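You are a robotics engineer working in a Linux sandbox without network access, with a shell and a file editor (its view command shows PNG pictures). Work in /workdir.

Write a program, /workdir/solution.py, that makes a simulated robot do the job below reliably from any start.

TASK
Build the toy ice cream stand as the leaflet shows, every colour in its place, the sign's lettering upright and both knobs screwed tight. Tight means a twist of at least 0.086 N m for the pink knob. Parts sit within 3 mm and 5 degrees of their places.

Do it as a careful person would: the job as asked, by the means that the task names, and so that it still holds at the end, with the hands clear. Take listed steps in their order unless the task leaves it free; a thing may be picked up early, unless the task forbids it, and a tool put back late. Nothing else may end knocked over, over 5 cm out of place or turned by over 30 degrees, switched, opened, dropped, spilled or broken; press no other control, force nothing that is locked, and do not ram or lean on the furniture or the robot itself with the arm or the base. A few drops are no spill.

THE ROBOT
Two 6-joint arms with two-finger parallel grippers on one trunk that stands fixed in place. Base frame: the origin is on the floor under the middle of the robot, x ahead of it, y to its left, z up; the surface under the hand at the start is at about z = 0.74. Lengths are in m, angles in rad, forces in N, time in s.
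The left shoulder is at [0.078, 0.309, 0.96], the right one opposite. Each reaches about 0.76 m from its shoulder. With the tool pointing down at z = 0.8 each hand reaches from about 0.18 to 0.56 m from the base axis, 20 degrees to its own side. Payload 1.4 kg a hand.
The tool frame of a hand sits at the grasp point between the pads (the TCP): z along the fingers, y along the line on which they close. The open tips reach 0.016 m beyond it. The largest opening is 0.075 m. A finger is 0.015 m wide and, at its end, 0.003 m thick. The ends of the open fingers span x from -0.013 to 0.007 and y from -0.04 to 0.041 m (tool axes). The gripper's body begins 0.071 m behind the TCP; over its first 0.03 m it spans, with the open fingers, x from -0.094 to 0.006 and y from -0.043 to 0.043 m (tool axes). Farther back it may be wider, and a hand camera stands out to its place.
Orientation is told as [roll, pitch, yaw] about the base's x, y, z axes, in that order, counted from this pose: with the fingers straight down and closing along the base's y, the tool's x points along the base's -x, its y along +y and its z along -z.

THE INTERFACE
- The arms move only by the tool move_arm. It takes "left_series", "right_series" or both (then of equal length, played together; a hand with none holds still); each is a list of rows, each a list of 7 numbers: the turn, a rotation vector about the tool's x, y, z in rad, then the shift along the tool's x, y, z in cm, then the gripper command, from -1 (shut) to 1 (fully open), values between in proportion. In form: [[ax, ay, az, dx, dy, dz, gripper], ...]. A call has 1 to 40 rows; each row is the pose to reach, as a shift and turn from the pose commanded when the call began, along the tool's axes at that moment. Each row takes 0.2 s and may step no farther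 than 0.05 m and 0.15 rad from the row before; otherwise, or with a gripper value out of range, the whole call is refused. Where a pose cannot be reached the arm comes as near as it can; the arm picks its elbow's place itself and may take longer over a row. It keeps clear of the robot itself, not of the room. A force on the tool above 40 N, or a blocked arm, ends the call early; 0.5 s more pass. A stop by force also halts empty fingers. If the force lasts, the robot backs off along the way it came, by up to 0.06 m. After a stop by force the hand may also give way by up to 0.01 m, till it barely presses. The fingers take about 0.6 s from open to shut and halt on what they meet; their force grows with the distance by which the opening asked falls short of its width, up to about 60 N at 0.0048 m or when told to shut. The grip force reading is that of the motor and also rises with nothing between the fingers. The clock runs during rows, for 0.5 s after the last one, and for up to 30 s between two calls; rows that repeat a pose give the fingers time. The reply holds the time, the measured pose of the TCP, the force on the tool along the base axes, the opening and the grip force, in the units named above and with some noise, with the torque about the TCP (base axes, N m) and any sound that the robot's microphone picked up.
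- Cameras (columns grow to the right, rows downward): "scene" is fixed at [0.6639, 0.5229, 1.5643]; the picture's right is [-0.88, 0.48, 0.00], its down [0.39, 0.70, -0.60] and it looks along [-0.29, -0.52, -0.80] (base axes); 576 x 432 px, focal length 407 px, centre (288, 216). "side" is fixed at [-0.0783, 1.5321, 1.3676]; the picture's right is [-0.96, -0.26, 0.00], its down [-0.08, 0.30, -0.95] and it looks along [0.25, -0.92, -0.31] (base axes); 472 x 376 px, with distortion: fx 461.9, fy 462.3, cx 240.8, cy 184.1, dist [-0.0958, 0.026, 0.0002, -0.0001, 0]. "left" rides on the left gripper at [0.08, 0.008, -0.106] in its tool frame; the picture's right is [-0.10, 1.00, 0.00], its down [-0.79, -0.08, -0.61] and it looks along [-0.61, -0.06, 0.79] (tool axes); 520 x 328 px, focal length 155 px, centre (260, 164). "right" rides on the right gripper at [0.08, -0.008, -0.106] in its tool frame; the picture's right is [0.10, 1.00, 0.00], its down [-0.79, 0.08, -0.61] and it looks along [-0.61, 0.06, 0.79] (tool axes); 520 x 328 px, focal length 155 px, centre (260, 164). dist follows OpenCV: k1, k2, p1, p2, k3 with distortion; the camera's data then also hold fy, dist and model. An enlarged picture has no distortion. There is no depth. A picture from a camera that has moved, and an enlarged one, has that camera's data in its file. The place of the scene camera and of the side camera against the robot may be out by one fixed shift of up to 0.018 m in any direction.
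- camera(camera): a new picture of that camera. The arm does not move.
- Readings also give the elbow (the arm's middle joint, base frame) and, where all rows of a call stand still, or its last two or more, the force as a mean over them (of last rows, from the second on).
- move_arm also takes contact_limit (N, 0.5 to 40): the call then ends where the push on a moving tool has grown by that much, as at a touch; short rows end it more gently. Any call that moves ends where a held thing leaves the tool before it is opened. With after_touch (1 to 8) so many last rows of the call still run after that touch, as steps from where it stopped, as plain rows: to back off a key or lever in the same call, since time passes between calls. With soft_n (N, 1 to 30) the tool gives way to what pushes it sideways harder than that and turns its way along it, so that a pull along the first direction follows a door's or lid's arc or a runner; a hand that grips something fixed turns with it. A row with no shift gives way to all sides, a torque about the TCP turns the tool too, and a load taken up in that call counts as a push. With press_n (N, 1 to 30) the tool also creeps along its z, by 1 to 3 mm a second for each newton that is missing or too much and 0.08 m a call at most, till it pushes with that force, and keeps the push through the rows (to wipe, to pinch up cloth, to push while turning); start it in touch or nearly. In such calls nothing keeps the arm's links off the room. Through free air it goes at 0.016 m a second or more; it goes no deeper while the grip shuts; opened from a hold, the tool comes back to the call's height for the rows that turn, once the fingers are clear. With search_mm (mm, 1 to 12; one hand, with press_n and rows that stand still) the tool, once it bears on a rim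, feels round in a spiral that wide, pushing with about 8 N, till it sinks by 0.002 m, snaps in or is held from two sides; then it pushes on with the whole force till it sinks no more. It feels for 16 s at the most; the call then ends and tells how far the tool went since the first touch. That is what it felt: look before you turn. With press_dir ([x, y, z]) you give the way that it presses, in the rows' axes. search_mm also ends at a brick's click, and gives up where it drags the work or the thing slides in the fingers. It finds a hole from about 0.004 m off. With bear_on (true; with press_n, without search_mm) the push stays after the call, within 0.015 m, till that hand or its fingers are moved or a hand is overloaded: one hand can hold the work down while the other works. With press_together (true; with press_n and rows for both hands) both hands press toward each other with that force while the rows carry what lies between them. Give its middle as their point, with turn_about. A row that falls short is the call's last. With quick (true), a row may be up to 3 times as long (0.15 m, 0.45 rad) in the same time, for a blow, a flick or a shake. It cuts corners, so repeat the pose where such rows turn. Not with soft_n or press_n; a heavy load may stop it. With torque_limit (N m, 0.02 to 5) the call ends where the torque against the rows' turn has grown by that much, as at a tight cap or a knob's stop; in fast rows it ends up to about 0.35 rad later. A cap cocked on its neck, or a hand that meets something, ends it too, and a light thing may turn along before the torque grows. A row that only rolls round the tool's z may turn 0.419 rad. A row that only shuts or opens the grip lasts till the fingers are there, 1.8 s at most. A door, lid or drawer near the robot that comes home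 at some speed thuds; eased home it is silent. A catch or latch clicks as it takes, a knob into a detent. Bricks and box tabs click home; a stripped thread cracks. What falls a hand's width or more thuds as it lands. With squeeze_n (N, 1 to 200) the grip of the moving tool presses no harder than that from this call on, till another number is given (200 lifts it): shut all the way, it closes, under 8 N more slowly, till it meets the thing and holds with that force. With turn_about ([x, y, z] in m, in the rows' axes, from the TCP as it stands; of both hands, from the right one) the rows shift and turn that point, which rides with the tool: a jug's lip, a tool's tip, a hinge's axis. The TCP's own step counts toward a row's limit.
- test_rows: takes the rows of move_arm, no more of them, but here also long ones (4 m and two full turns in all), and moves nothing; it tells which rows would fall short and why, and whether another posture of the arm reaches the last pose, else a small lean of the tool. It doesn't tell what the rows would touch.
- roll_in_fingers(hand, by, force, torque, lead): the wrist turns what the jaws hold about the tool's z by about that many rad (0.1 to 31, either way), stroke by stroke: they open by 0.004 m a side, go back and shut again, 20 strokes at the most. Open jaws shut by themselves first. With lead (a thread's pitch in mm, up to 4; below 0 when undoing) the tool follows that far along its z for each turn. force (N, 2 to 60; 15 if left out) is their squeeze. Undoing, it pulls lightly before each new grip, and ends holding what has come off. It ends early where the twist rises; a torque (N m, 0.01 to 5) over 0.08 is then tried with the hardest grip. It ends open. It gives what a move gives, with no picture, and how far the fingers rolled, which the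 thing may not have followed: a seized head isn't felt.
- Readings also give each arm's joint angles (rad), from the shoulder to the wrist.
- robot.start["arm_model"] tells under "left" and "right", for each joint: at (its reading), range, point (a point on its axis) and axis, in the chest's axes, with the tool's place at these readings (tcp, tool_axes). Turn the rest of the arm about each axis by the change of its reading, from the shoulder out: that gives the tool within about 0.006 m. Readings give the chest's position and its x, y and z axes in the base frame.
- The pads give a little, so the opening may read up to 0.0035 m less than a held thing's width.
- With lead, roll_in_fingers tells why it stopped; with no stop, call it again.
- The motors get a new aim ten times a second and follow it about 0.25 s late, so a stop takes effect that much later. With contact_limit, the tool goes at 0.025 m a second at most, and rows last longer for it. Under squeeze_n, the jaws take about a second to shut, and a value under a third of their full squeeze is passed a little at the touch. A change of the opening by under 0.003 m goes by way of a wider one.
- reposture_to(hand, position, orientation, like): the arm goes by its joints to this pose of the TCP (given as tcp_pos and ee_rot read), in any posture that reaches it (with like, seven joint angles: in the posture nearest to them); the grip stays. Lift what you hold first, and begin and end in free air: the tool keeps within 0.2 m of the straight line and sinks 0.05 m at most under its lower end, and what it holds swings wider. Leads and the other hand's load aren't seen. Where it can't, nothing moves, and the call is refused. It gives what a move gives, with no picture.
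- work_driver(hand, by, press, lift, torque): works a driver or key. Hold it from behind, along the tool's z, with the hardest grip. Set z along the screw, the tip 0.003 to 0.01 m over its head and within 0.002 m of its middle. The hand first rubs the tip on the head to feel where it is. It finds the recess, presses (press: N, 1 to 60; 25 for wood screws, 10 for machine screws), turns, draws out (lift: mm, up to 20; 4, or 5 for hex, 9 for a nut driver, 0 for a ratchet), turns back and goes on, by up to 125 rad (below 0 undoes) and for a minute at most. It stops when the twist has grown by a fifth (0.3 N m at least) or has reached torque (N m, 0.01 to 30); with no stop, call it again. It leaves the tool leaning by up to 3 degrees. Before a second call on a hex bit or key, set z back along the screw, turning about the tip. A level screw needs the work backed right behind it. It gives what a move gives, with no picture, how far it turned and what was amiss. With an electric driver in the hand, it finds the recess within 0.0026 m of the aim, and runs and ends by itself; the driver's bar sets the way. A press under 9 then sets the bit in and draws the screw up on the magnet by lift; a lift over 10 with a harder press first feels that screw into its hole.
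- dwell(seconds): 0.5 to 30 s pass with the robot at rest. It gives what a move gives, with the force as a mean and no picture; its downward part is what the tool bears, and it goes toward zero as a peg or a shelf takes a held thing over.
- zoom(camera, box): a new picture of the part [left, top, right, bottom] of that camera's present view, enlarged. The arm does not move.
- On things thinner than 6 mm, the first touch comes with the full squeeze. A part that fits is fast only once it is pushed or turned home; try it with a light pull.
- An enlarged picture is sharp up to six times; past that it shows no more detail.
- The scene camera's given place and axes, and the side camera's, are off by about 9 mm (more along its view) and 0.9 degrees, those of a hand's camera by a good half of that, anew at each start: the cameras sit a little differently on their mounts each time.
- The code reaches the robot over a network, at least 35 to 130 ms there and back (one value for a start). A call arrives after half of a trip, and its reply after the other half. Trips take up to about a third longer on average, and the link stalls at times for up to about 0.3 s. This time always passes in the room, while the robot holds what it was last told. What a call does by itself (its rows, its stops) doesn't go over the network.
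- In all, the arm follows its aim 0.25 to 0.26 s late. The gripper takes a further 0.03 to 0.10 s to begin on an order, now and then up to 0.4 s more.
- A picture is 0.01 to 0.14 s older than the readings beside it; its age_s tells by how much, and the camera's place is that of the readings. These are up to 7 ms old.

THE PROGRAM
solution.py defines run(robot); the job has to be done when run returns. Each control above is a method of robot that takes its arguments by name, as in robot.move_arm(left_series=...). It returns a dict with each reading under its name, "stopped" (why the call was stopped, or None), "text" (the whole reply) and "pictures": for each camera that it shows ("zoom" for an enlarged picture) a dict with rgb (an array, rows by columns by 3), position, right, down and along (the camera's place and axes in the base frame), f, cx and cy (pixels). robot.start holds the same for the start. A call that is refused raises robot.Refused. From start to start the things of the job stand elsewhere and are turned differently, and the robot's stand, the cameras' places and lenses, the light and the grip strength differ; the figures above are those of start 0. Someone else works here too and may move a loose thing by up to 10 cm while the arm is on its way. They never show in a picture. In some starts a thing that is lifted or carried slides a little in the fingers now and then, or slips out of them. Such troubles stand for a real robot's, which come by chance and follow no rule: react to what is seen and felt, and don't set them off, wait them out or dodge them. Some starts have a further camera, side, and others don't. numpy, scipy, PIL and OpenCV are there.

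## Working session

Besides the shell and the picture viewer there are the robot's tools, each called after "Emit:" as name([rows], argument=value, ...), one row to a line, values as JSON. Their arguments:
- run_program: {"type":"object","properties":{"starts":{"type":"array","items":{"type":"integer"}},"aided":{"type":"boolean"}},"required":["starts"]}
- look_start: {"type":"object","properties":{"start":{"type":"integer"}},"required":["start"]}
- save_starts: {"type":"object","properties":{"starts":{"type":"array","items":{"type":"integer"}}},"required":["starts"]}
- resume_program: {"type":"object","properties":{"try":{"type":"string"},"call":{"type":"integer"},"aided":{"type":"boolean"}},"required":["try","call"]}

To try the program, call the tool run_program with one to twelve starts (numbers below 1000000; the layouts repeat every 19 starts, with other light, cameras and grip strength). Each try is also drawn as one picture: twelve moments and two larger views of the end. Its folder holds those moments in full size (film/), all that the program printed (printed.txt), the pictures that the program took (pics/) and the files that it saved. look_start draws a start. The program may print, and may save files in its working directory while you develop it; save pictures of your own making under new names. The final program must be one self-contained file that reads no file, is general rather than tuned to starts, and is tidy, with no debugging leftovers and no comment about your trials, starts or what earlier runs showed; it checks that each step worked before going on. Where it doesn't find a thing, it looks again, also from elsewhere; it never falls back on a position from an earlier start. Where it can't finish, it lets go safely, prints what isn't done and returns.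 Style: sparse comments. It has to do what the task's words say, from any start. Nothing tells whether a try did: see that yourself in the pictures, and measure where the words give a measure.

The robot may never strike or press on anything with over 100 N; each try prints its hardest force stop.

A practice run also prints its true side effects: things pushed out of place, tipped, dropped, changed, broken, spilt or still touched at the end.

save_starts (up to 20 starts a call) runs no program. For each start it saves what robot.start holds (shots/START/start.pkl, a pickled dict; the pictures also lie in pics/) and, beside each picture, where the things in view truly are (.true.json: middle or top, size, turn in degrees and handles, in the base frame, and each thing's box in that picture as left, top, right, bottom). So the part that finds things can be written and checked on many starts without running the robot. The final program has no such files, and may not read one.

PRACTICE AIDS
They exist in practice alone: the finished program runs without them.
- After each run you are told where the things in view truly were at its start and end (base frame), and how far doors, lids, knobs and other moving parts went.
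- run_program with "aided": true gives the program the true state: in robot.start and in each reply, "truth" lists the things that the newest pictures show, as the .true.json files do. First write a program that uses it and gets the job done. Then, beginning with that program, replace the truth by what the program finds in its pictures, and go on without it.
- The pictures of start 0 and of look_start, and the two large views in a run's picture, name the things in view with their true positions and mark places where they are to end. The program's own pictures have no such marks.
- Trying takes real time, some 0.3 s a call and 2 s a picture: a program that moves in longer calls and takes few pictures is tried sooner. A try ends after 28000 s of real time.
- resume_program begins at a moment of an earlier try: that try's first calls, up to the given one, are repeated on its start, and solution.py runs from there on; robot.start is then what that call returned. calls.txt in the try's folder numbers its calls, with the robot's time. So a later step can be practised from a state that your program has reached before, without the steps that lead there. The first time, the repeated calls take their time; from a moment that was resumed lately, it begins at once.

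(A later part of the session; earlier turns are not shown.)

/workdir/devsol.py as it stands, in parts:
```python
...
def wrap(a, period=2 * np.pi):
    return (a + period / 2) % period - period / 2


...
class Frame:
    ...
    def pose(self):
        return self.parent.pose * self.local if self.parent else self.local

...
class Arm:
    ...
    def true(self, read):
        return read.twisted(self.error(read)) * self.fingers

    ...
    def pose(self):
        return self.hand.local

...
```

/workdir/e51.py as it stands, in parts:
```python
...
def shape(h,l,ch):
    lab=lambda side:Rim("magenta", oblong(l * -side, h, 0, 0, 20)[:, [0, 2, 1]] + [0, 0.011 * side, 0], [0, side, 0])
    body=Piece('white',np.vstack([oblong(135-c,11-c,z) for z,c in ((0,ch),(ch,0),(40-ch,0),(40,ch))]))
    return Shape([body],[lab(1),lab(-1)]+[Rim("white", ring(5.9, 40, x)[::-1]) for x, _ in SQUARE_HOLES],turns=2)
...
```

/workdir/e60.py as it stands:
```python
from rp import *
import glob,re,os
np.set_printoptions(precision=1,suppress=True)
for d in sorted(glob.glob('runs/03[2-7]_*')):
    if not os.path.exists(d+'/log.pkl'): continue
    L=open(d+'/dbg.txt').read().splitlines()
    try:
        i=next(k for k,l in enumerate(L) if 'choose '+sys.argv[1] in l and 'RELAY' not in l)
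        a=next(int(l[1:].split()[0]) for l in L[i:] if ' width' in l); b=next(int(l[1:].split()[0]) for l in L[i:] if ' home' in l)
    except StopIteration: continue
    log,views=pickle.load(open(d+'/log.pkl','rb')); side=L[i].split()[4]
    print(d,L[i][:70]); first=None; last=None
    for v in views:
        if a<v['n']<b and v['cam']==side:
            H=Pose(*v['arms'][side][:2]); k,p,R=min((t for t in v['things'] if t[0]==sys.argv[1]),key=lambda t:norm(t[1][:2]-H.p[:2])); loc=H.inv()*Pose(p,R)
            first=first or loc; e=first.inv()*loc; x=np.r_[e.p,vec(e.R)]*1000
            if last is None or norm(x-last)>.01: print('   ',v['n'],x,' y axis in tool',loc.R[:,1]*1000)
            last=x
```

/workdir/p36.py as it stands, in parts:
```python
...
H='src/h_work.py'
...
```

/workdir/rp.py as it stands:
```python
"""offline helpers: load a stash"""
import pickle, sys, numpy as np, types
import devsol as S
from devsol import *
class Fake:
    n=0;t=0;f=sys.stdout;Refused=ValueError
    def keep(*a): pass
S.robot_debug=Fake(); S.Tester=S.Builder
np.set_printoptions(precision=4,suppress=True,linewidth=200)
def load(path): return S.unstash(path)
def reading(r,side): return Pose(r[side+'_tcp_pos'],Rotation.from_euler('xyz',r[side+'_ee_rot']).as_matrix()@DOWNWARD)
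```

```bash
cd /workdir; python3 e60.py post | grep -v "\[0. 0. 0" | awk '{print}' | cut -c1-110 | head -70; awk '/choose post/{f=1} f{print; n++} n>125{exit}' runs/037_start2102/dbg.txt | grep -v "register\|final\|hand off\|STASH" | cut -c1-220
```

```text
runs/032_start2020 [424 692] choose post right 4.0 tilt 30 grip [  0.   0. 140.] lean 0.0
    440 [-0.6  5.1  0.2  2.5  3.5 -2.1]  y axis in tool [ 864.5    0.6 -502.6]
runs/032_start2023 [431 692] choose post right 4.1 tilt 40 grip [  0.   0. 140.] lean 0.0
    445 [-1.7 -0.1 -1.8 -2.1 -4.1 -9.3]  y axis in tool [ -8.4 999.9   9.2]
runs/032_start2025 [422 758] choose post right 3.9 tilt 20 grip [  0.   0. 140.] lean 0.0
    438 [ 0.7 -0.4  0.8 -3.6 -9.3 11.9]  y axis in tool [ 10.4 999.9   4.1]
runs/032_start2027 [394 674] choose post right 4.3 tilt 30 grip [  0.   0. 140.] lean 0.0
    409 [-1.7 -0.8  1.8 -5.4 -2.7 -3.3]  y axis in tool [   3.5 1000.     6.1]
runs/032_start2029 [418 727] choose post right 3.9 tilt 30 grip [  0.   0. 140.] lean 0.0
    434 [ -3.2   1.3   1.8   7.9  -3.  -32.3]  y axis in tool [-25.5 999.7   5.9]
runs/032_start2068 [436 735] choose post right 2.8 tilt 55 grip [  0.   0. 140.] lean 0.0
    452 [ 3.9  0.4 -4.7  2.1  8.4 17.6]  y axis in tool [ 10.3 999.8 -14.8]
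    458 [ 4.   0.5 -5.   2.4 11.2 18.4]  y axis in tool [ 10.6 999.8 -15.7]
runs/033_start2031 [458 774] choose post right 4.0 tilt 20 grip [  0.   0. 140.] lean 0.0
    474 [ -2.3  -0.2   1.3  -2.7  13.2 -35.5]  y axis in tool [-29.  999.5  10. ]
runs/033_start2033 [416 703] choose post right 4.2 tilt 35 grip [  0.   0. 140.] lean 0.0
    432 [ -1.1  -0.3   1.7  -2.9 -12.9   0.6]  y axis in tool [   5.9 1000.     6.2]
runs/033_start2034 [438 804] choose post right 3.7 tilt 45 grip [  0.   0. 140.] lean 0.0
    454 [ -2.9  -1.    1.   -7.3 -19.6   9.2]  y axis in tool [   5.7 1000.     0.5]
runs/033_start2035 [420 769] choose post right 4.0 tilt 40 grip [  0.   0. 140.] lean 0.0
    436 [-0.1 -0.4 -0.3 -4.7 -4.5 -9.8]  y axis in tool [  -3.4 1000.     5. ]
    442 [ -0.3  -0.3  -0.2  -3.2  -7.8 -16.9]  y axis in tool [ -9.7 999.9   8.3]
    448 [ -0.1  -0.2  -0.3  -3.1  -5.4 -20.8]  y axis in tool [-12.8 999.9  10.8]
    454 [ -0.2  -0.2  -0.2  -2.5  -6.1 -22.9]  y axis in tool [-14.8 999.8  11.7]
runs/033_start2038 [399 753] choose post right 3.8 tilt 40 grip [  0.   0. 140.] lean 0.0
    415 [ -3.9  -0.3  -1.1  -3.1   0.9 -25.7]  y axis in tool [-18.7 999.6  18.9]
    421 [ -4.4  -0.3  -5.5  -2.5   0.5 -32.2]  y axis in tool [-24.1 999.5  22.6]
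runs/033_start2040 [410 717] choose post right 4.1 tilt 40 grip [  0.   0. 140.] lean 0.0
    426 [ -0.6   1.6  -4.   10.1  -8.8 -22.7]  y axis in tool [-19.8 999.8   6.8]
runs/033_start2046 [401 749] choose post right 4.3 tilt 30 grip [  0.   0. 140.] lean 0.0
    416 [  0.6  -0.2   1.7  -2.6 -10.9   4.9]  y axis in tool [   4.7 1000.     6.3]
runs/037_start2092 [479 540] choose post right 4.1 tilt 40 grip [  0.   0. 140.] lean 0.0
    495 [ -1.1  -0.7  -0.6   3.4   8.3 -28.8]  y axis in tool [ 765.3   32.5 -642.9]
runs/037_start2093 [426 429] choose post right 4.3 tilt 30 grip [  0.   0. 140.] lean 0.0
    442 [  0.4  -6.8  -0.7 -14.3  -1.7  18.5]  y axis in tool [ 872.3  -23.2 -488.5]
runs/037_start2096 [390 408] choose post right 4.0 tilt 30 grip [  0.   0. 140.] lean 0.0
    404 [  1.1   1.5  -1.2 -10.1  -2.1 147.5]  y axis in tool [ 859.7 -145.3 -489.8]
    408 [  0.3  -0.6   0.9 -11.2  -0.7  34.3]  y axis in tool [ 868.9  -32.6 -494. ]
    412 [  1.6   1.7   0.1 -10.8   1.1 217.9]  y axis in tool [ 849.  -214.5 -483. ]
    416 [ 0.4 -0.4  1.1 -9.7 -1.2 50.6]  y axis in tool [ 867.6  -48.9 -494.9]
    420 [  1.3   1.7   0.2  -9.4  -1.5 176.9]  y axis in tool [ 855.2 -174.4 -488. ]
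    424 [ 0.4 -0.4  1.1 -9.5 -1.9 41.8]  y axis in tool [ 867.8  -40.1 -495.3]
    428 [  1.7   1.9  -0.2  -8.9   0.1 217.1]  y axis in tool [ 848.2 -213.7 -484.6]
    432 [ 0.5 -0.3  1.2 -8.6 -2.  49.6]  y axis in tool [ 867.1  -48.  -495.9]
    437 [  0.4  -0.4   1.1 -11.9  -2.   21.2]  y axis in tool [ 869.5  -19.5 -493.5]
    441 [ 0.2 -1.   0.4 -9.3 -0.6 18.6]  y axis in tool [ 868.3  -17.  -495.8]
runs/037_start2099 [451 455] choose post right 4.2 tilt 35 grip [  0.   0. 140.] lean 0.0
    499 [-4.1 13.4 21.2 -2.2 -5.8  0.8]  y axis in tool [ 820.6   -1.3 -571.6]
    504 [-2.2 27.2 40.3  1.8  1.2 -2.5]  y axis in tool [ 818.3    2.  -574.8]
    509 [ -3.3  27.3  40.8   1.2   9.1 -90.1]  y axis in tool [ 815.7   89.5 -571.5]
    514 [ -3.2  26.3  41.3  -0.3   8.7 -20.1]  y axis in tool [ 819.4   19.6 -572.9]
runs/037_start2100 [449 441] choose post right 4.3 tilt 30 grip [  0.   0. 140.] lean 0.0
    506 [ -3.8  -1.1   0.6  -8.5 -17.5  -4. ]  y axis in tool [   0.8 1000.     8.1]
runs/037_start2102 [435 530] choose post right 4.0 tilt 40 grip [  0.   0. 140.] lean 0.0
    538 [ -3.7  -0.3   6.1  -2.8  17.9 -13.9]  y axis in tool [-15.  999.8  14.4]
runs/037_start2106 [443 475] choose post right 2.9 tilt 55 grip [  0.   0. 140.] lean 0.0
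    459 [  1.9   1.4   1.7   7.3 -16.5 -17.5]  y axis in tool [-10.1 999.9   5.7]
runs/037_start2107 [416 431] choose post right 4.2 tilt 35 grip [  0.   0. 140.] lean 0.0
    432 [ -0.6  -5.4   0.  -35.    5.7  14.1]  y axis in tool [ 840.1  -11.9 -542.3]
    438 [ -0.5  -5.5  -0.3 -26.6   5.4   5.1]  y axis in tool [ 835.6   -2.9 -549.4]
runs/037_start2108 [520 475] choose post right 3.9 tilt 20 grip [  0.   0. 140.] lean 0.0
    535 [ -2.2  -1.6   2.1 -12.4   0.1  19.6]  y axis in tool [ 24.2 999.7  -0.7]
runs/037_start2114 [489 488] choose post right 3.8 tilt 40 grip [  0.   0. 140.] lean 0.0
    505 [-4.9 -1.2 -3.9 -9.2 24.  -2. ]  y axis in tool [  7.7 999.9   8.6]
[435 530] choose post right 4.0 tilt 40 grip [  0.   0. 140.] lean 0.00  [0.5 0.  0.8]
[435 530] travel right 0.018 [array([ 0.473, -0.264,  0.998]), array([ 0.533, -0.37 ,  0.961]), array([ 0.564, -0.386,  0.926])]
[438 537]   look post:0.95[105, 134] post:0.73[126, 129] hand [-1.7 -0.1  0.2 -5.2  5.8  9.8]
[440 539]   look post:0.97[93] post:0.79[117] hand [ 0.4  0.3 -0.1  1.1 -1.7 -1.6]
[441 541]    >> move_arm right hand out of reach, approached as far as the arm can: row 5 (row 5: joint 4 at its end (1 is at the shoulder); short by 0.002 m and 0.105 rad)
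[441 541] TROUBLE the right arm fell short
[441 541] travel right 0.018 [array([ 0.525, -0.509,  1.   ]), array([ 0.26 , -0.561,  1.039]), array([ 0.11, -0.54,  1.  ])]
[442 549] resync [-11.5   0.6  54.1  42.3 151.2   6.9]
[475 550] counter 0.71 [ 0.4576 -0.1165  0.74  ] -1.5534317330884162
[475 550] beliefs sig:1.2/68 pos:1.6/26 pos:1.6/9 blu:0.7/20 pur:1.4/52 gre:1.1/44 pin:0.1/18 bro:0.7/76 che:1.5/74 tof:1.7/33 kno:1.6/37 kno:1.7/52 con:0.1/88 con:0.0/0 con:0.0/0 swi:1.9/57 yel:0.1/28
[475 550] travel left 0.018 [array([0.253, 0.25 , 1.03 ])]
[483 557] travel left 0.018 [array([0.35 , 0.171, 1.03 ])]
[491 560] travel left 0.018 [array([0.469, 0.316, 1.03 ])]
[498 563] travel left 0.018 [array([0.24, 0.42, 1.  ])]
[499 566] travel right 0.018 [array([ 0.251, -0.345,  1.03 ])]
[506 570] travel right 0.018 [array([ 0.352, -0.106,  1.03 ])]
[514 573] travel right 0.018 [array([ 0.457, -0.279,  1.03 ])]
[522 577] travel right 0.018 [array([ 0.11, -0.54,  1.  ])]
[523 582] beliefs sig:4.7/50 pos:4.4/31 pos:3.4/12 blu:1.4/47 pur:3.2/67 gre:3.3/65 pin:1.3/40 bro:2.5/65 che:3.5/73 tof:4.0/32 kno:4.1/51 kno:3.3/54 con:0.1/88 con:0.1/42 con:0.1/51 swi:4.6/70 yel:0.9/46
[523 582] find post 0.33 [ 0.61   -0.3567  0.7442] lean 0.04
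[523 582] find post fallen 0.07 [ 0.6451 -0.4435  0.7482] lean 1.34
[523 582] later post 2.2
[523 582] choose post right 4.3 tilt 30 grip [  0.   0. 140.] lean 0.00  [0.5 0.  0.8]
[523 582] travel right 0.018 [array([ 0.551, -0.289,  0.931])]
[526 596]   look post:0.98[133, 82] post:0.79[124, 78] hand [ 0.0028  0.1334  0.2892 -1.1016 -0.2695  0.4066]
[528 598]   look post:0.86[129] post:0.90[128] hand [ 0.0701 -0.0513  0.8173 -0.8797 -0.8456  0.0562]
[529 600]   at grasp [ 1.5  1.2  0.6  2.  -0.2  6.3]
[530 602]   width 0.0172 0.018
[531 603] travel right 0.018 [array([ 0.512, -0.105,  0.977]), array([0.493, 0.002, 0.945])]
[536 607]   look post:0.96[89, 88, 78, 73] counter:0.97[58, 62, 87, 94] pink:0.61[0, 0, 7, 9] brown:0.97[12, 17, 50, 23] cone:0.64[0, 0, 0, 4] cone:0.21[0, 0, 0, 8] yellow:0.72[0, 0, 0, 10] hand [-1.1 -0.  -0.2 -1.5  1.7
[540 610]   look post:0.93[85, 82, 75] counter:0.96[33, 67, 79] pink:0.64[0, 5, 10] brown:0.96[19, 55, 24] cone:0.64[0, 0, 4] cone:0.23[0, 0, 11] yellow:0.72[0, 0, 10] hand [-0.2  0.8 -0.4  1.9 -0.   0.2]
[540 610]   aim [-2.6 -1.8 19.9 -4.5 10.4 -6.9]
[541 613]   down [ 1.1  0.4  7.2  1.6 -5.2 -0.8] [0.4 1.  0.8]
[542 614]   home [ 1.6  1.   0.1  4.6 -9.4 -0.6] [2.1 2.6 2.4]
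[547 617]   look post:0.96[99, 72, 116] counter:0.96[47, 85, 88] pink:0.73[0, 12, 10] cone:0.17[0, 0, 11] hand [-0.0327 -1.0742 -0.1867 -0.6543 -0.5208  0.799 ]
[547 617]   confirm [   1.1    0.3    0.1    1.6    0.8 1570.7]
[547 617] choose post right 3.9 tilt 40 grip [  0.   0. 140.] lean 0.00  [ 0.5 -0.2  0.8]
[547 617] travel right 0.018 [array([0.459, 0.001, 0.958]), array([ 0.464, -0.144,  0.97 ]), array([ 0.594, -0.328,  0.927])]
[551 623]   firm [0. 0. 0.] [0.65 0.87 0.8 ]
[551 623]   firm [0.004 0.    0.   ] [0.64 0.89 0.9 ]
[551 623]   firm [0.    0.004 0.   ] [0.64 0.87 0.8 ]
[551 623]   firm [0.    0.    0.004] [0.59 0.81 0.79]
[551 623]   firm [-0.004 -0.    -0.   ] [0.65 0.87 0.79]
[551 623]   firm [-0.    -0.004 -0.   ] [0.65 0.87 0.79]
[551 623]   firm [-0.    -0.    -0.004] [0.64 0.87 0.8 ]
[551 623]   look post:0.78[127, 107, 129] hand [ 0.8 -0.9 -0.8 -3.7  4.5  2.3]
[553 626]   look post:0.97[121] hand [ 0.386  -0.5047 -0.4865  0.7589 -0.7889  0.6697]
[554 628]    >> move_arm right hand out of reach, approached as far as the arm can: row 4 (row 4: the arm can't take that pose from this posture; short by 0.003 m and 0.122 rad)
[554 628] TROUBLE the right arm fell short
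[554 628] travel right 0.018 [array([ 0.564, -0.307,  0.985]), array([ 0.367, -0.422,  1.004]), array([ 0.11, -0.54,  1.  ])]
[555 635] resync [ -2.1  -4.2  35.6 -34.9 152.9   2.5]
[588 637] counter 0.64 [ 0.4575 -0.1165  0.74  ] -1.5530399772428998
[588 637] beliefs sig:1.2/68 pos:1.6/55 blu:0.7/20 pur:1.4/52 gre:1.2/43 pin:0.1/19 bro:0.9/77 che:1.5/72 tof:1.7/33 kno:1.6/37 kno:1.7/54 con:0.1/87 con:0.0/0 con:0.0/0 swi:1.9/57 yel:0.1/28 pos:1.7/5
[588 637] travel left 0.018 [array([0.273, 0.276, 1.03 ])]
[596 644] travel left 0.018 [array([0.327, 0.12 , 1.03 ])]
[604 647] travel left 0.018 [array([0.457, 0.255, 1.03 ])]
[612 650] travel left 0.018 [array([0.24, 0.42, 1.  ])]
[613 654] travel right 0.018 [array([ 0.163, -0.475,  1.028]), array([ 0.276, -0.264,  1.03 ])]
[621 657] travel right 0.018 [array([ 0.351, -0.116,  1.03 ])]
[630 661] travel right 0.018 [array([ 0.434, -0.323,  1.03 ])]
[638 664] travel right 0.018 [array([ 0.11, -0.54,  1.  ])]
[639 669] resync [-0.8  6.1 -5.5 27.4  0.4 -3.7]
[640 670] beliefs sig:5.4/52 pos:3.9/61 blu:1.5/49 pur:3.3/69 gre:3.2/62 pin:1.5/39 bro:3.1/63 che:3.0/73 tof:4.0/32 kno:3.6/51 kno:3.4/57 con:0.1/87 con:0.0/50 con:0.1/56 swi:5.4/70 yel:0.9/42 pos:4.7/9
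[640 670] find post 0.52 [ 0.5854 -0.3538  0.7456] lean 0.20
[640 670] find post fallen 0.13 [ 0.6631 -0.3689  0.7494] lean 1.39
[640 670] later post 1.9
[640 670] choose post right 3.9 tilt 35 grip [  0.   0. 140.] lean 0.00  [ 0.5 -0.2  0.8]
[640 670] travel right 0.018 [array([ 0.577, -0.377,  0.932])]
[643 684]   look post:0.97[127, 129] hand [-0.  -0.2  0.1 -3.   0.1  0.8]
[645 686]   look post:0.94[117] hand [ 0.0261 -0.1129  0.2158 -0.3535 -0.1321 -0.0363]
[646 687]   at grasp [-0.3 -3.2  0.1  4.8  3.3  3.6]
[647 689]   width 0.0173 0.018
[648 690] travel right 0.018 [array([ 0.552, -0.315,  0.974]), array([ 0.495, -0.234,  0.944])]
[653 693]   look post:0.96[94, 91, 49, 74] counter:0.69[59, 39, 99, 241] blue:0.94[0, 4, 32, 17] purple:0.96[39, 59, 40, 23] cone:0.78[0, 0, 0, 10] cone:0.35[0, 0, 0, 0] yellow:0.82[4, 7, 0, 8] hand [-0.1601  0.504  -0.0
[657 696]   look post:0.92[95, 48, 76] counter:0.64[58, 94, 241] blue:0.93[0, 31, 25] purple:0.93[32, 37, 30] cone:0.83[0, 0, 14] cone:0.35[0, 0, 0] yellow:0.70[4, 0, 5] hand [ 0.0754  0.545   0.8278  0.7641  0.3096 -0.1
[657 696]   aim [ 3.7  0.9 40.3  1.8 -7.4 -1.2]
[661 699]   firm [0. 0. 0.] [0.62 0.49 0.73]
[661 699]   firm [0.004 0.    0.   ] [0.66 0.67 0.88]
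[661 699]   firm [0.    0.004 0.   ] [0.6  0.52 0.73]
[661 699]   firm [0.    0.    0.004] [0.62 0.49 0.73]
[661 699]   firm [-0.004 -0.    -0.   ] [0.61 0.49 0.72]
[661 699]   firm [-0.    -0.004 -0.   ] [0.62 0.53 0.73]
[661 699]   firm [-0.    -0.    -0.004] [0.65 0.52 0.76]
[661 699]   look post:0.94[99, 45, 77] counter:0.62[52, 103, 242] blue:0.94[0, 29, 25] purple:0.90[26, 33, 30] cone:0.83[0, 0, 14] cone:0.35[0, 0, 0] yellow:0.35[0, 0, 0] hand [ 0.3913 -0.2709  0.9372 -0.368  -0.4443 -0.
[661 699]   aim [ 13.    1.6  40.3   4.7 -53.1  -1.8]
[665 705]   look post:0.65[101, 44, 77] counter:0.62[45, 102, 240] blue:0.92[0, 26, 25] purple:0.90[21, 29, 30] cone:0.83[0, 0, 14] cone:0.35[0, 0, 0] yellow:0.35[0, 0, 0] hand [ 0.3 -0.4  0.9  0.1 -1.3 -0.8]
[665 705]   aim [ 14.6   2.   40.1   6.7 -49.5  -9.2]
```

```bash
cd /workdir; python3 - <<'E'
from rp import *
log,views=pickle.load(open('runs/037_start2102/log.pkl','rb'))
b=load('runs/037_start2102/m14.pkl'); arm=b.arms[1]; print(arm.side,arm.chain.range)
for rng in ((435,443),(547,556),(653,670)):
  for i in range(*rng):
    n,k,r=log[i]
    if n=='move_arm':
        rows=np.array(k['right_series'])
        print(i+1,r['right_tcp_pos'],r['right_ee_rot'],r['right_force'],r['right_torque'],r['right_joint angles'],len(rows),rows[-1][:6])
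        if 'reach' in r['text']: print(rows[:,:6]); print([l for l in r['text'].split('\n') if not l.startswith(('left_','right_','chest'))])
  print()
E
grep -h "out of reach" runs/03[0-7]*/dbg.txt | cut -c1-250 | head -30; python3 - <<'E'
import cv2,numpy as np
T=[cv2.imread(f'/workdir/runs/037_start2102/L{n:04d}.jpg') for n in (440,653,657,661,665)]
W=max(t.shape[1] for t in T)
cv2.imwrite('/workdir/v/a.png',np.vstack([np.pad(t,((0,0),(0,W-t.shape[1]),(0,0))) for t in T]))
E
```

```text
right [[-2.5831  3.0194]
 [-1.5359  2.0595]
 [ 0.0349  3.0543]
 [-1.5359  1.5009]
 [ 0.0349  3.1067]
 [-2.0595  2.0595]]
436 [0.5667, -0.3838, 0.9301] [-0.065, -0.712, 1.103] [-5.0, 1.8, -1.4] [-0.05, 0.0, -0.02] [-0.305, 0.85, 0.0, 0.871, 1.201, 0.887, -1.306] 14 [ -0.3917  -0.2758  -0.6788  -6.0338 -23.4495   5.4185]
439 [0.5763, -0.3694, 0.9101] [-0.101, -0.721, 1.012] [7.0, -1.6, 1.0] [0.01, 0.07, 0.01] [-0.264, 0.752, 0.0, 1.14, 0.881, 0.93, -1.114] 5 [ 0.0973  0.0008  0.0716 -0.0455  0.0235  2.8906]
441 [0.6084, -0.3737, 0.9127] [-0.276, -0.676, 1.499] [-8.8, 3.5, -2.0] [-0.18, -0.66, 0.01] [-0.265, 1.124, 0.0, 0.429, 1.388, 0.873, -1.595] 8 [-0.333  -0.0035 -0.3511  0.2914  0.3016  2.4994]
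[[-0.0666 -0.0004 -0.0702  0.0573  0.0164  0.1815]
 [-0.1332 -0.0008 -0.1405  0.1145  0.0328  0.363 ]
 [-0.1999 -0.0012 -0.2107  0.1718  0.0492  0.5445]
 [-0.2665 -0.0017 -0.281   0.2291  0.0656  0.726 ]
 [-0.3331 -0.0021 -0.3512  0.2864  0.082   0.9075]
 [-0.3331 -0.0026 -0.3512  0.288   0.1552  1.4382]
 [-0.333  -0.0031 -0.3511  0.2897  0.2284  1.9688]
 [-0.333  -0.0035 -0.3511  0.2914  0.3016  2.4994]]
['time_s: 541.0', 'right hand out of reach, approached as far as the arm can: row 5 (row 5: joint 4 at its end (1 is at the shoulder); short by 0.002 m and 0.105 rad)', "right joints allow a turn about the tool's z of: [0.0, -0.349]"]
442 [0.0906, -0.556, 1.056] [-0.167, -0.102, -1.278] [0.6, -1.0, 0.7] [0.04, -0.05, -0.01] [-1.337, 0.045, 0.0, 1.47, 1.513, 1.731, -0.061] 28 [  1.0783   0.494    2.4412  11.4818  41.6959 -33.2708]
443 [0.1009, -0.5558, 1.0023] [-0.037, -0.185, -1.304] [0.5, -0.5, 1.8] [0.01, 0.03, -0.05] [-1.384, -0.052, 0.0, 1.773, 1.234, 1.592, -0.08] 3 [-0.1309 -0.0795  0.0355  0.1655  1.9314  5.1676]

548 [0.599, -0.3256, 0.9363] [-0.066, -0.678, -0.644] [-3.1, 0.0, -1.3] [0.02, -0.03, 0.04] [0.051, 0.759, 0.0, 1.026, 0.843, 2.039, 0.593] 14 [  0.5241  -0.039    0.5056  -9.8688 -34.4239   6.0797]
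552 [0.5987, -0.3363, 0.9111] [-0.103, -0.644, -0.812] [-0.5, -0.6, 0.2] [0.03, 0.03, 0.01] [0.044, 0.911, 0.0, 0.833, 1.021, 2.115, 0.784] 5 [ 0.1384  0.0399  0.1294  1.0228 -0.6486  2.5117]
554 [0.625, -0.3371, 0.9192] [0.038, -0.735, -1.155] [-3.9, -0.6, 0.4] [-0.02, -0.62, -0.07] [0.061, 1.175, 0.0, 0.314, 1.304, 2.234, 1.08] 7 [ 0.2481 -0.0167  0.27    0.5852  0.4114  1.9235]
[[ 0.0619 -0.004   0.0675  0.136   0.0621  0.0829]
 [ 0.1237 -0.008   0.135   0.2719  0.1243  0.1658]
 [ 0.1856 -0.0119  0.2026  0.4079  0.1864  0.2487]
 [ 0.2475 -0.0159  0.2701  0.5439  0.2485  0.3316]
 [ 0.2477 -0.0162  0.2701  0.5576  0.3028  0.8622]
 [ 0.2479 -0.0164  0.27    0.5714  0.3571  1.3929]
 [ 0.2481 -0.0167  0.27    0.5852  0.4114  1.9235]]
['time_s: 628.1', "right hand out of reach, approached as far as the arm can: row 4 (row 4: the arm can't take that pose from this posture; short by 0.003 m and 0.122 rad)", "right joints allow a turn about the tool's z of: [0.873, 0.0]"]
555 [0.1006, -0.5612, 1.0377] [-0.19, -0.176, -1.271] [0.6, -0.9, 2.7] [0.0, -0.01, -0.02] [-1.297, -0.012, 0.0, 1.602, 1.37, 1.758, -0.026] 20 [  0.1332   0.5484   0.1356  -4.8277 -56.362   -8.9545]
556 [0.1008, -0.5528, 0.9965] [-0.029, -0.155, -1.309] [1.3, -0.7, 0.2] [0.03, 0.0, -0.02] [-1.386, -0.038, 0.0, 1.782, 1.241, 1.588, -0.077] 3 [-0.1525 -0.0055  0.0359  0.9765  0.8467  3.3442]

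654 [0.5022, -0.2288, 0.9484] [0.026, -0.721, -0.016] [0.5, -0.1, 5.5] [-0.02, 0.25, 0.01] [0.183, 0.222, 0.0, 1.827, 0.379, 1.677, 0.15] 3 [ 0.0082 -0.0161  0.0117  0.6802 -0.0528  1.3643]
658 [0.5091, -0.2282, 0.9474] [0.028, -0.768, -0.018] [0.8, 0.3, 7.8] [-0.03, 0.32, 0.01] [0.185, 0.218, 0.0, 1.861, 0.3, 1.682, 0.145] 3 [ 0.0007  0.0075 -0.0021  1.1309 -0.0873  0.9335]
662 [0.5135, -0.2288, 0.9462] [0.03, -0.771, -0.021] [-1.5, -0.9, 7.3] [-0.08, 0.32, 0.02] [0.182, 0.234, 0.0, 1.848, 0.295, 1.682, 0.145] 3 [ 0.003   0.053  -0.0047  1.3088 -0.2353  0.8249]
666 [0.5169, -0.2281, 0.9451] [0.029, -0.777, -0.014] [-2.2, -0.8, 11.0] [-0.08, 0.28, 0.03] [0.182, 0.243, 0.0, 1.843, 0.283, 1.679, 0.14] 4 [-0.0007  0.0496 -0.0112  1.5585 -0.0399  0.6684]
670 [0.5196, -0.2271, 0.9442] [0.042, -0.85, -0.04] [-1.1, -1.3, 13.3] [-0.09, 0.29, 0.04] [0.19, 0.216, 0.0, 1.925, 0.159, 1.7, 0.152] 4 [ 0.0179 -0.0166  0.0098  1.3858 -0.0887  0.5788]

[476 804]    >> move_arm right hand out of reach, approached as far as the arm can: row 3 (row 3: the arm can't take that pose from this posture; short by 0.007 m and 0.0 rad)
[456 454]    >> move_arm right hand out of reach, approached as far as the arm can: row 2 (row 2: joint 4 at its end (1 is at the shoulder); short by 0.006 m and 0.105 rad)
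[441 541]    >> move_arm right hand out of reach, approached as far as the arm can: row 5 (row 5: joint 4 at its end (1 is at the shoulder); short by 0.002 m and 0.105 rad)
[554 628]    >> move_arm right hand out of reach, approached as far as the arm can: row 4 (row 4: the arm can't take that pose from this posture; short by 0.003 m and 0.122 rad)
```

View /workdir/v/a.png

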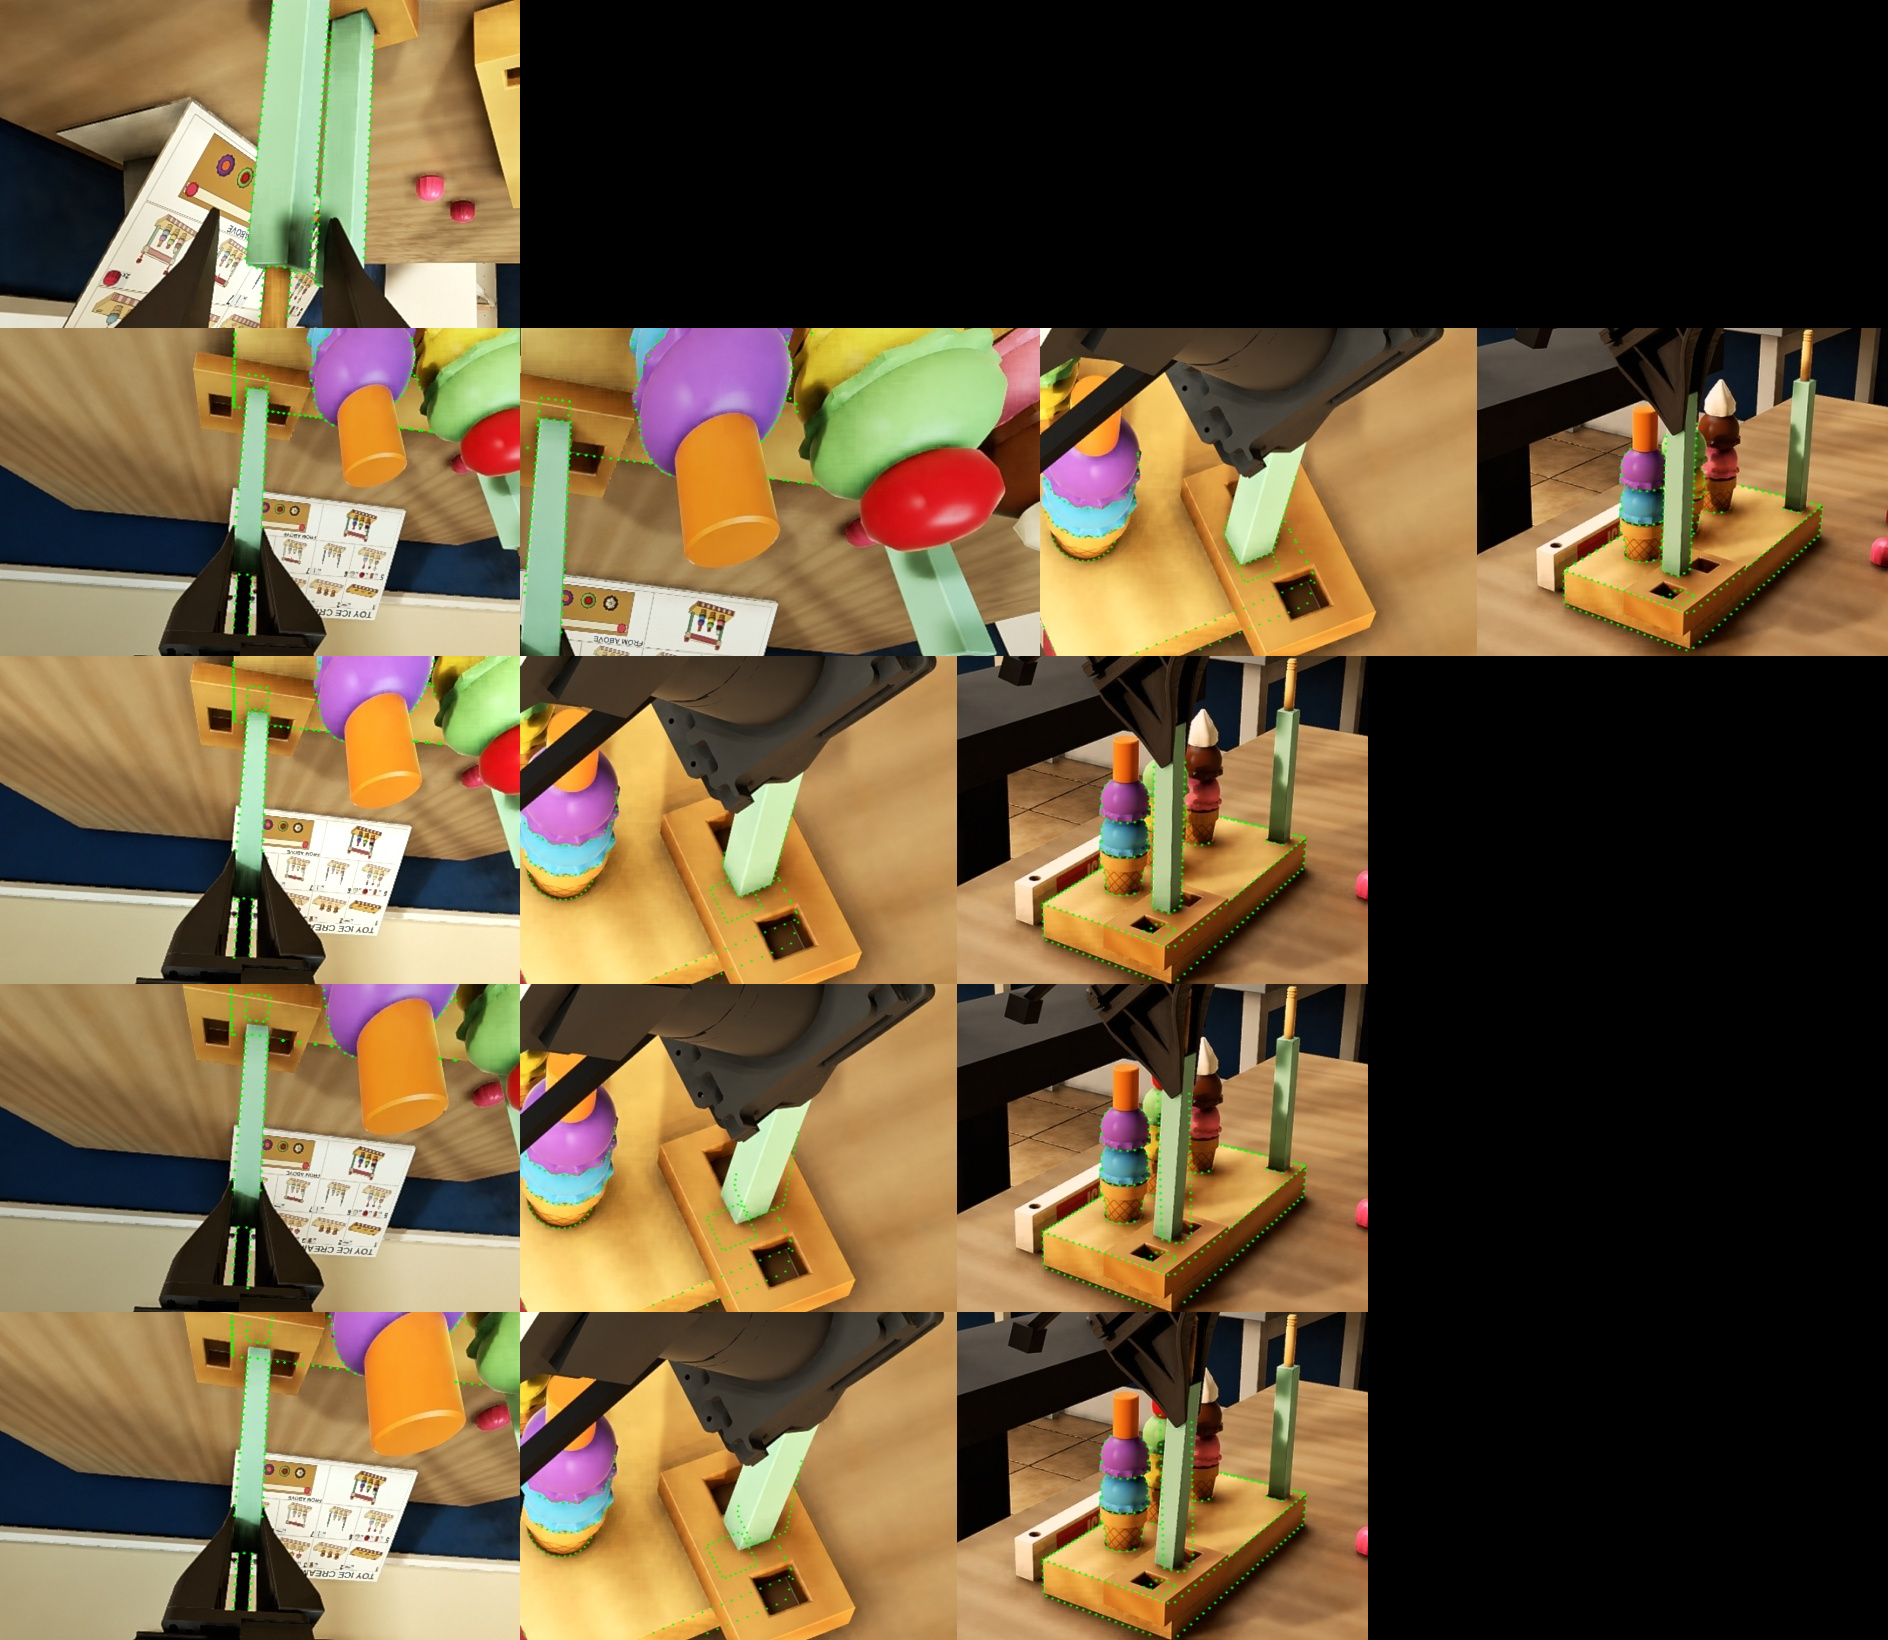

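```bash
cd /workdir; python3 - <<'E'
import json,glob,numpy as np
for d in sorted(glob.glob('shots/*'),key=lambda s:int(s.split('/')[1]))[:20]:
    P={}
    for f in glob.glob(d+'/pics/*.true.json'):
        T=json.load(open(f)); T=T if isinstance(T,list) else T.get('things',T)
        for t in T:
            if t['name']=='green post': P[tuple(np.round(t['centre'],4))]=t['yaw']
    C=np.array(list(P))
    if len(C)==2:
        h=np.degrees(np.arctan2(*(C[1]-C[0])[1::-1])); print(d,C[:,:2].ravel(),[round((y-h+45)%90-45,1) for y in P.values()], round(h,1))
E
python3 - <<'E'
from rp import *
import glob,os
for d in sorted(glob.glob('runs/03[37]_*')):
    try: b=load(d+'/m01.pkl')
    except Exception as e: print(d,'x'); continue
    P=[t for t in b.things if t.kind=='post']; H=[t for t in b.things if t.kind=='holder']
    print(d,[np.round(wrap(p.pose.yaw-H[0].pose.yaw,np.pi/2),2) for p in P] if H else 'no holder', 'holder yaw %.1f'%np.degrees(wrap(H[0].pose.yaw,np.pi/2)) if H else '', [round(p.pose.lean,3) for p in P], int(d[-4:])%19)
E
```

```text
shots/0 [ 0.515 -0.089  0.486 -0.137] [np.float64(0.1), np.float64(0.1)] -121.1
shots/1 [ 0.577 -0.213  0.57  -0.268] [np.float64(-0.7), np.float64(-0.7)] -97.3
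shots/2 [ 0.487 -0.27   0.49  -0.326] [np.float64(-1.1), np.float64(-1.1)] -86.9
shots/3 [ 0.508 -0.308  0.512 -0.364] [np.float64(-0.1), np.float64(-0.1)] -85.9
shots/4 [ 0.632 -0.124  0.6   -0.17 ] [np.float64(-0.2), np.float64(-0.2)] -124.8
shots/5 [ 0.549 -0.265  0.564 -0.319] [np.float64(-0.5), np.float64(-0.5)] -74.5
shots/6 [ 0.403 -0.227  0.422 -0.28 ] [np.float64(0.3), np.float64(0.3)] -70.3
shots/7 [ 0.583 -0.231  0.609 -0.28 ] [np.float64(-1.0), np.float64(-1.0)] -62.0
shots/8 [ 0.562 -0.273  0.543 -0.326] [np.float64(-0.3), np.float64(-0.3)] -109.7
shots/9 [ 0.567 -0.2    0.548 -0.252] [np.float64(0.1), np.float64(0.1)] -110.1
shots/10 [ 0.549 -0.118  0.565 -0.171] [np.float64(-0.8), np.float64(-0.8)] -73.2
shots/11 [ 0.509 -0.267  0.507 -0.323] [np.float64(-1.0), np.float64(-1.0)] -92.0
shots/12 [ 0.585 -0.292  0.585 -0.348] [np.float64(0.0), np.float64(0.0)] -90.0
shots/13 [ 0.458 -0.143  0.429 -0.191] [np.float64(0.1), np.float64(0.1)] -121.1
shots/14 [ 0.534 -0.246  0.519 -0.3  ] [np.float64(0.5), np.float64(0.5)] -105.5
shots/15 [ 0.551 -0.311  0.554 -0.367] [np.float64(0.9), np.float64(0.9)] -86.9
shots/16 [ 0.599 -0.115  0.583 -0.169] [np.float64(0.5), np.float64(0.5)] -106.5
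shots/17 [ 0.533 -0.217  0.531 -0.272] [np.float64(0.1), np.float64(0.1)] -92.1
shots/18 [ 0.492 -0.268  0.48  -0.323] [np.float64(-0.7), np.float64(-0.7)] -102.3
shots/1000 [ 0.585 -0.292  0.585 -0.348] [np.float64(0.0), np.float64(0.0)] -90.0
runs/033_start2026 [np.float64(-0.03), np.float64(0.51)] holder yaw 0.3 [np.float64(0.004), np.float64(0.003)] 12
runs/033_start2031 [np.float64(0.02), np.float64(0.03)] holder yaw -2.8 [np.float64(0.002), np.float64(0.003)] 17
runs/033_start2033 [np.float64(-0.01), np.float64(-0.03)] holder yaw -31.1 [np.float64(0.006), np.float64(0.004)] 0
runs/033_start2034 [np.float64(0.52), np.float64(-0.55)] holder yaw -5.2 [np.float64(0.002), np.float64(0.013)] 1
runs/033_start2035 [np.float64(0.01), np.float64(0.02)] holder yaw 2.1 [np.float64(0.001), np.float64(0.003)] 2
runs/033_start2038 [np.float64(-0.04), np.float64(-0.05)] holder yaw 15.7 [np.float64(0.004), np.float64(0.005)] 5
runs/033_start2040 [np.float64(0.01), np.float64(-0.29)] holder yaw 27.3 [np.float64(0.004), np.float64(0.005)] 7
runs/033_start2046 [np.float64(-0.01), np.float64(-0.04)] holder yaw -31.3 [np.float64(0.003), np.float64(0.003)] 13
runs/037_start2092 [np.float64(0.56), np.float64(-0.02)] holder yaw 2.5 [np.float64(0.003), np.float64(0.002)] 2
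runs/037_start2093 [np.float64(0.64), np.float64(0.62)] holder yaw 4.4 [np.float64(0.009), np.float64(0.007)] 3
runs/037_start2096 [np.float64(0.0), np.float64(0.05)] holder yaw 19.3 [np.float64(0.002), np.float64(0.003)] 6
runs/037_start2099 [np.float64(-0.58), np.float64(-0.4)] holder yaw -16.5 [np.float64(0.013), np.float64(0.007)] 9
runs/037_start2100 [np.float64(0.36), np.float64(0.68)] holder yaw 19.9 [np.float64(0.005), np.float64(0.02)] 10
runs/037_start2102 [np.float64(0.03), np.float64(-0.5)] holder yaw -0.4 [np.float64(0.002), np.float64(0.002)] 12
runs/037_start2106 [np.float64(-0.17), np.float64(-0.01)] holder yaw -16.1 [np.float64(0.002), np.float64(0.001)] 16
runs/037_start2107 [np.float64(-0.63), np.float64(0.04)] holder yaw -4.2 [np.float64(0.013), np.float64(0.003)] 17
runs/037_start2108 [np.float64(-0.04), np.float64(0.03)] holder yaw -13.0 [np.float64(0.001), np.float64(0.002)] 18
runs/037_start2114 [np.float64(-0.0), np.float64(-0.02)] holder yaw 15.3 [np.float64(0.002), np.float64(0.003)] 5
```

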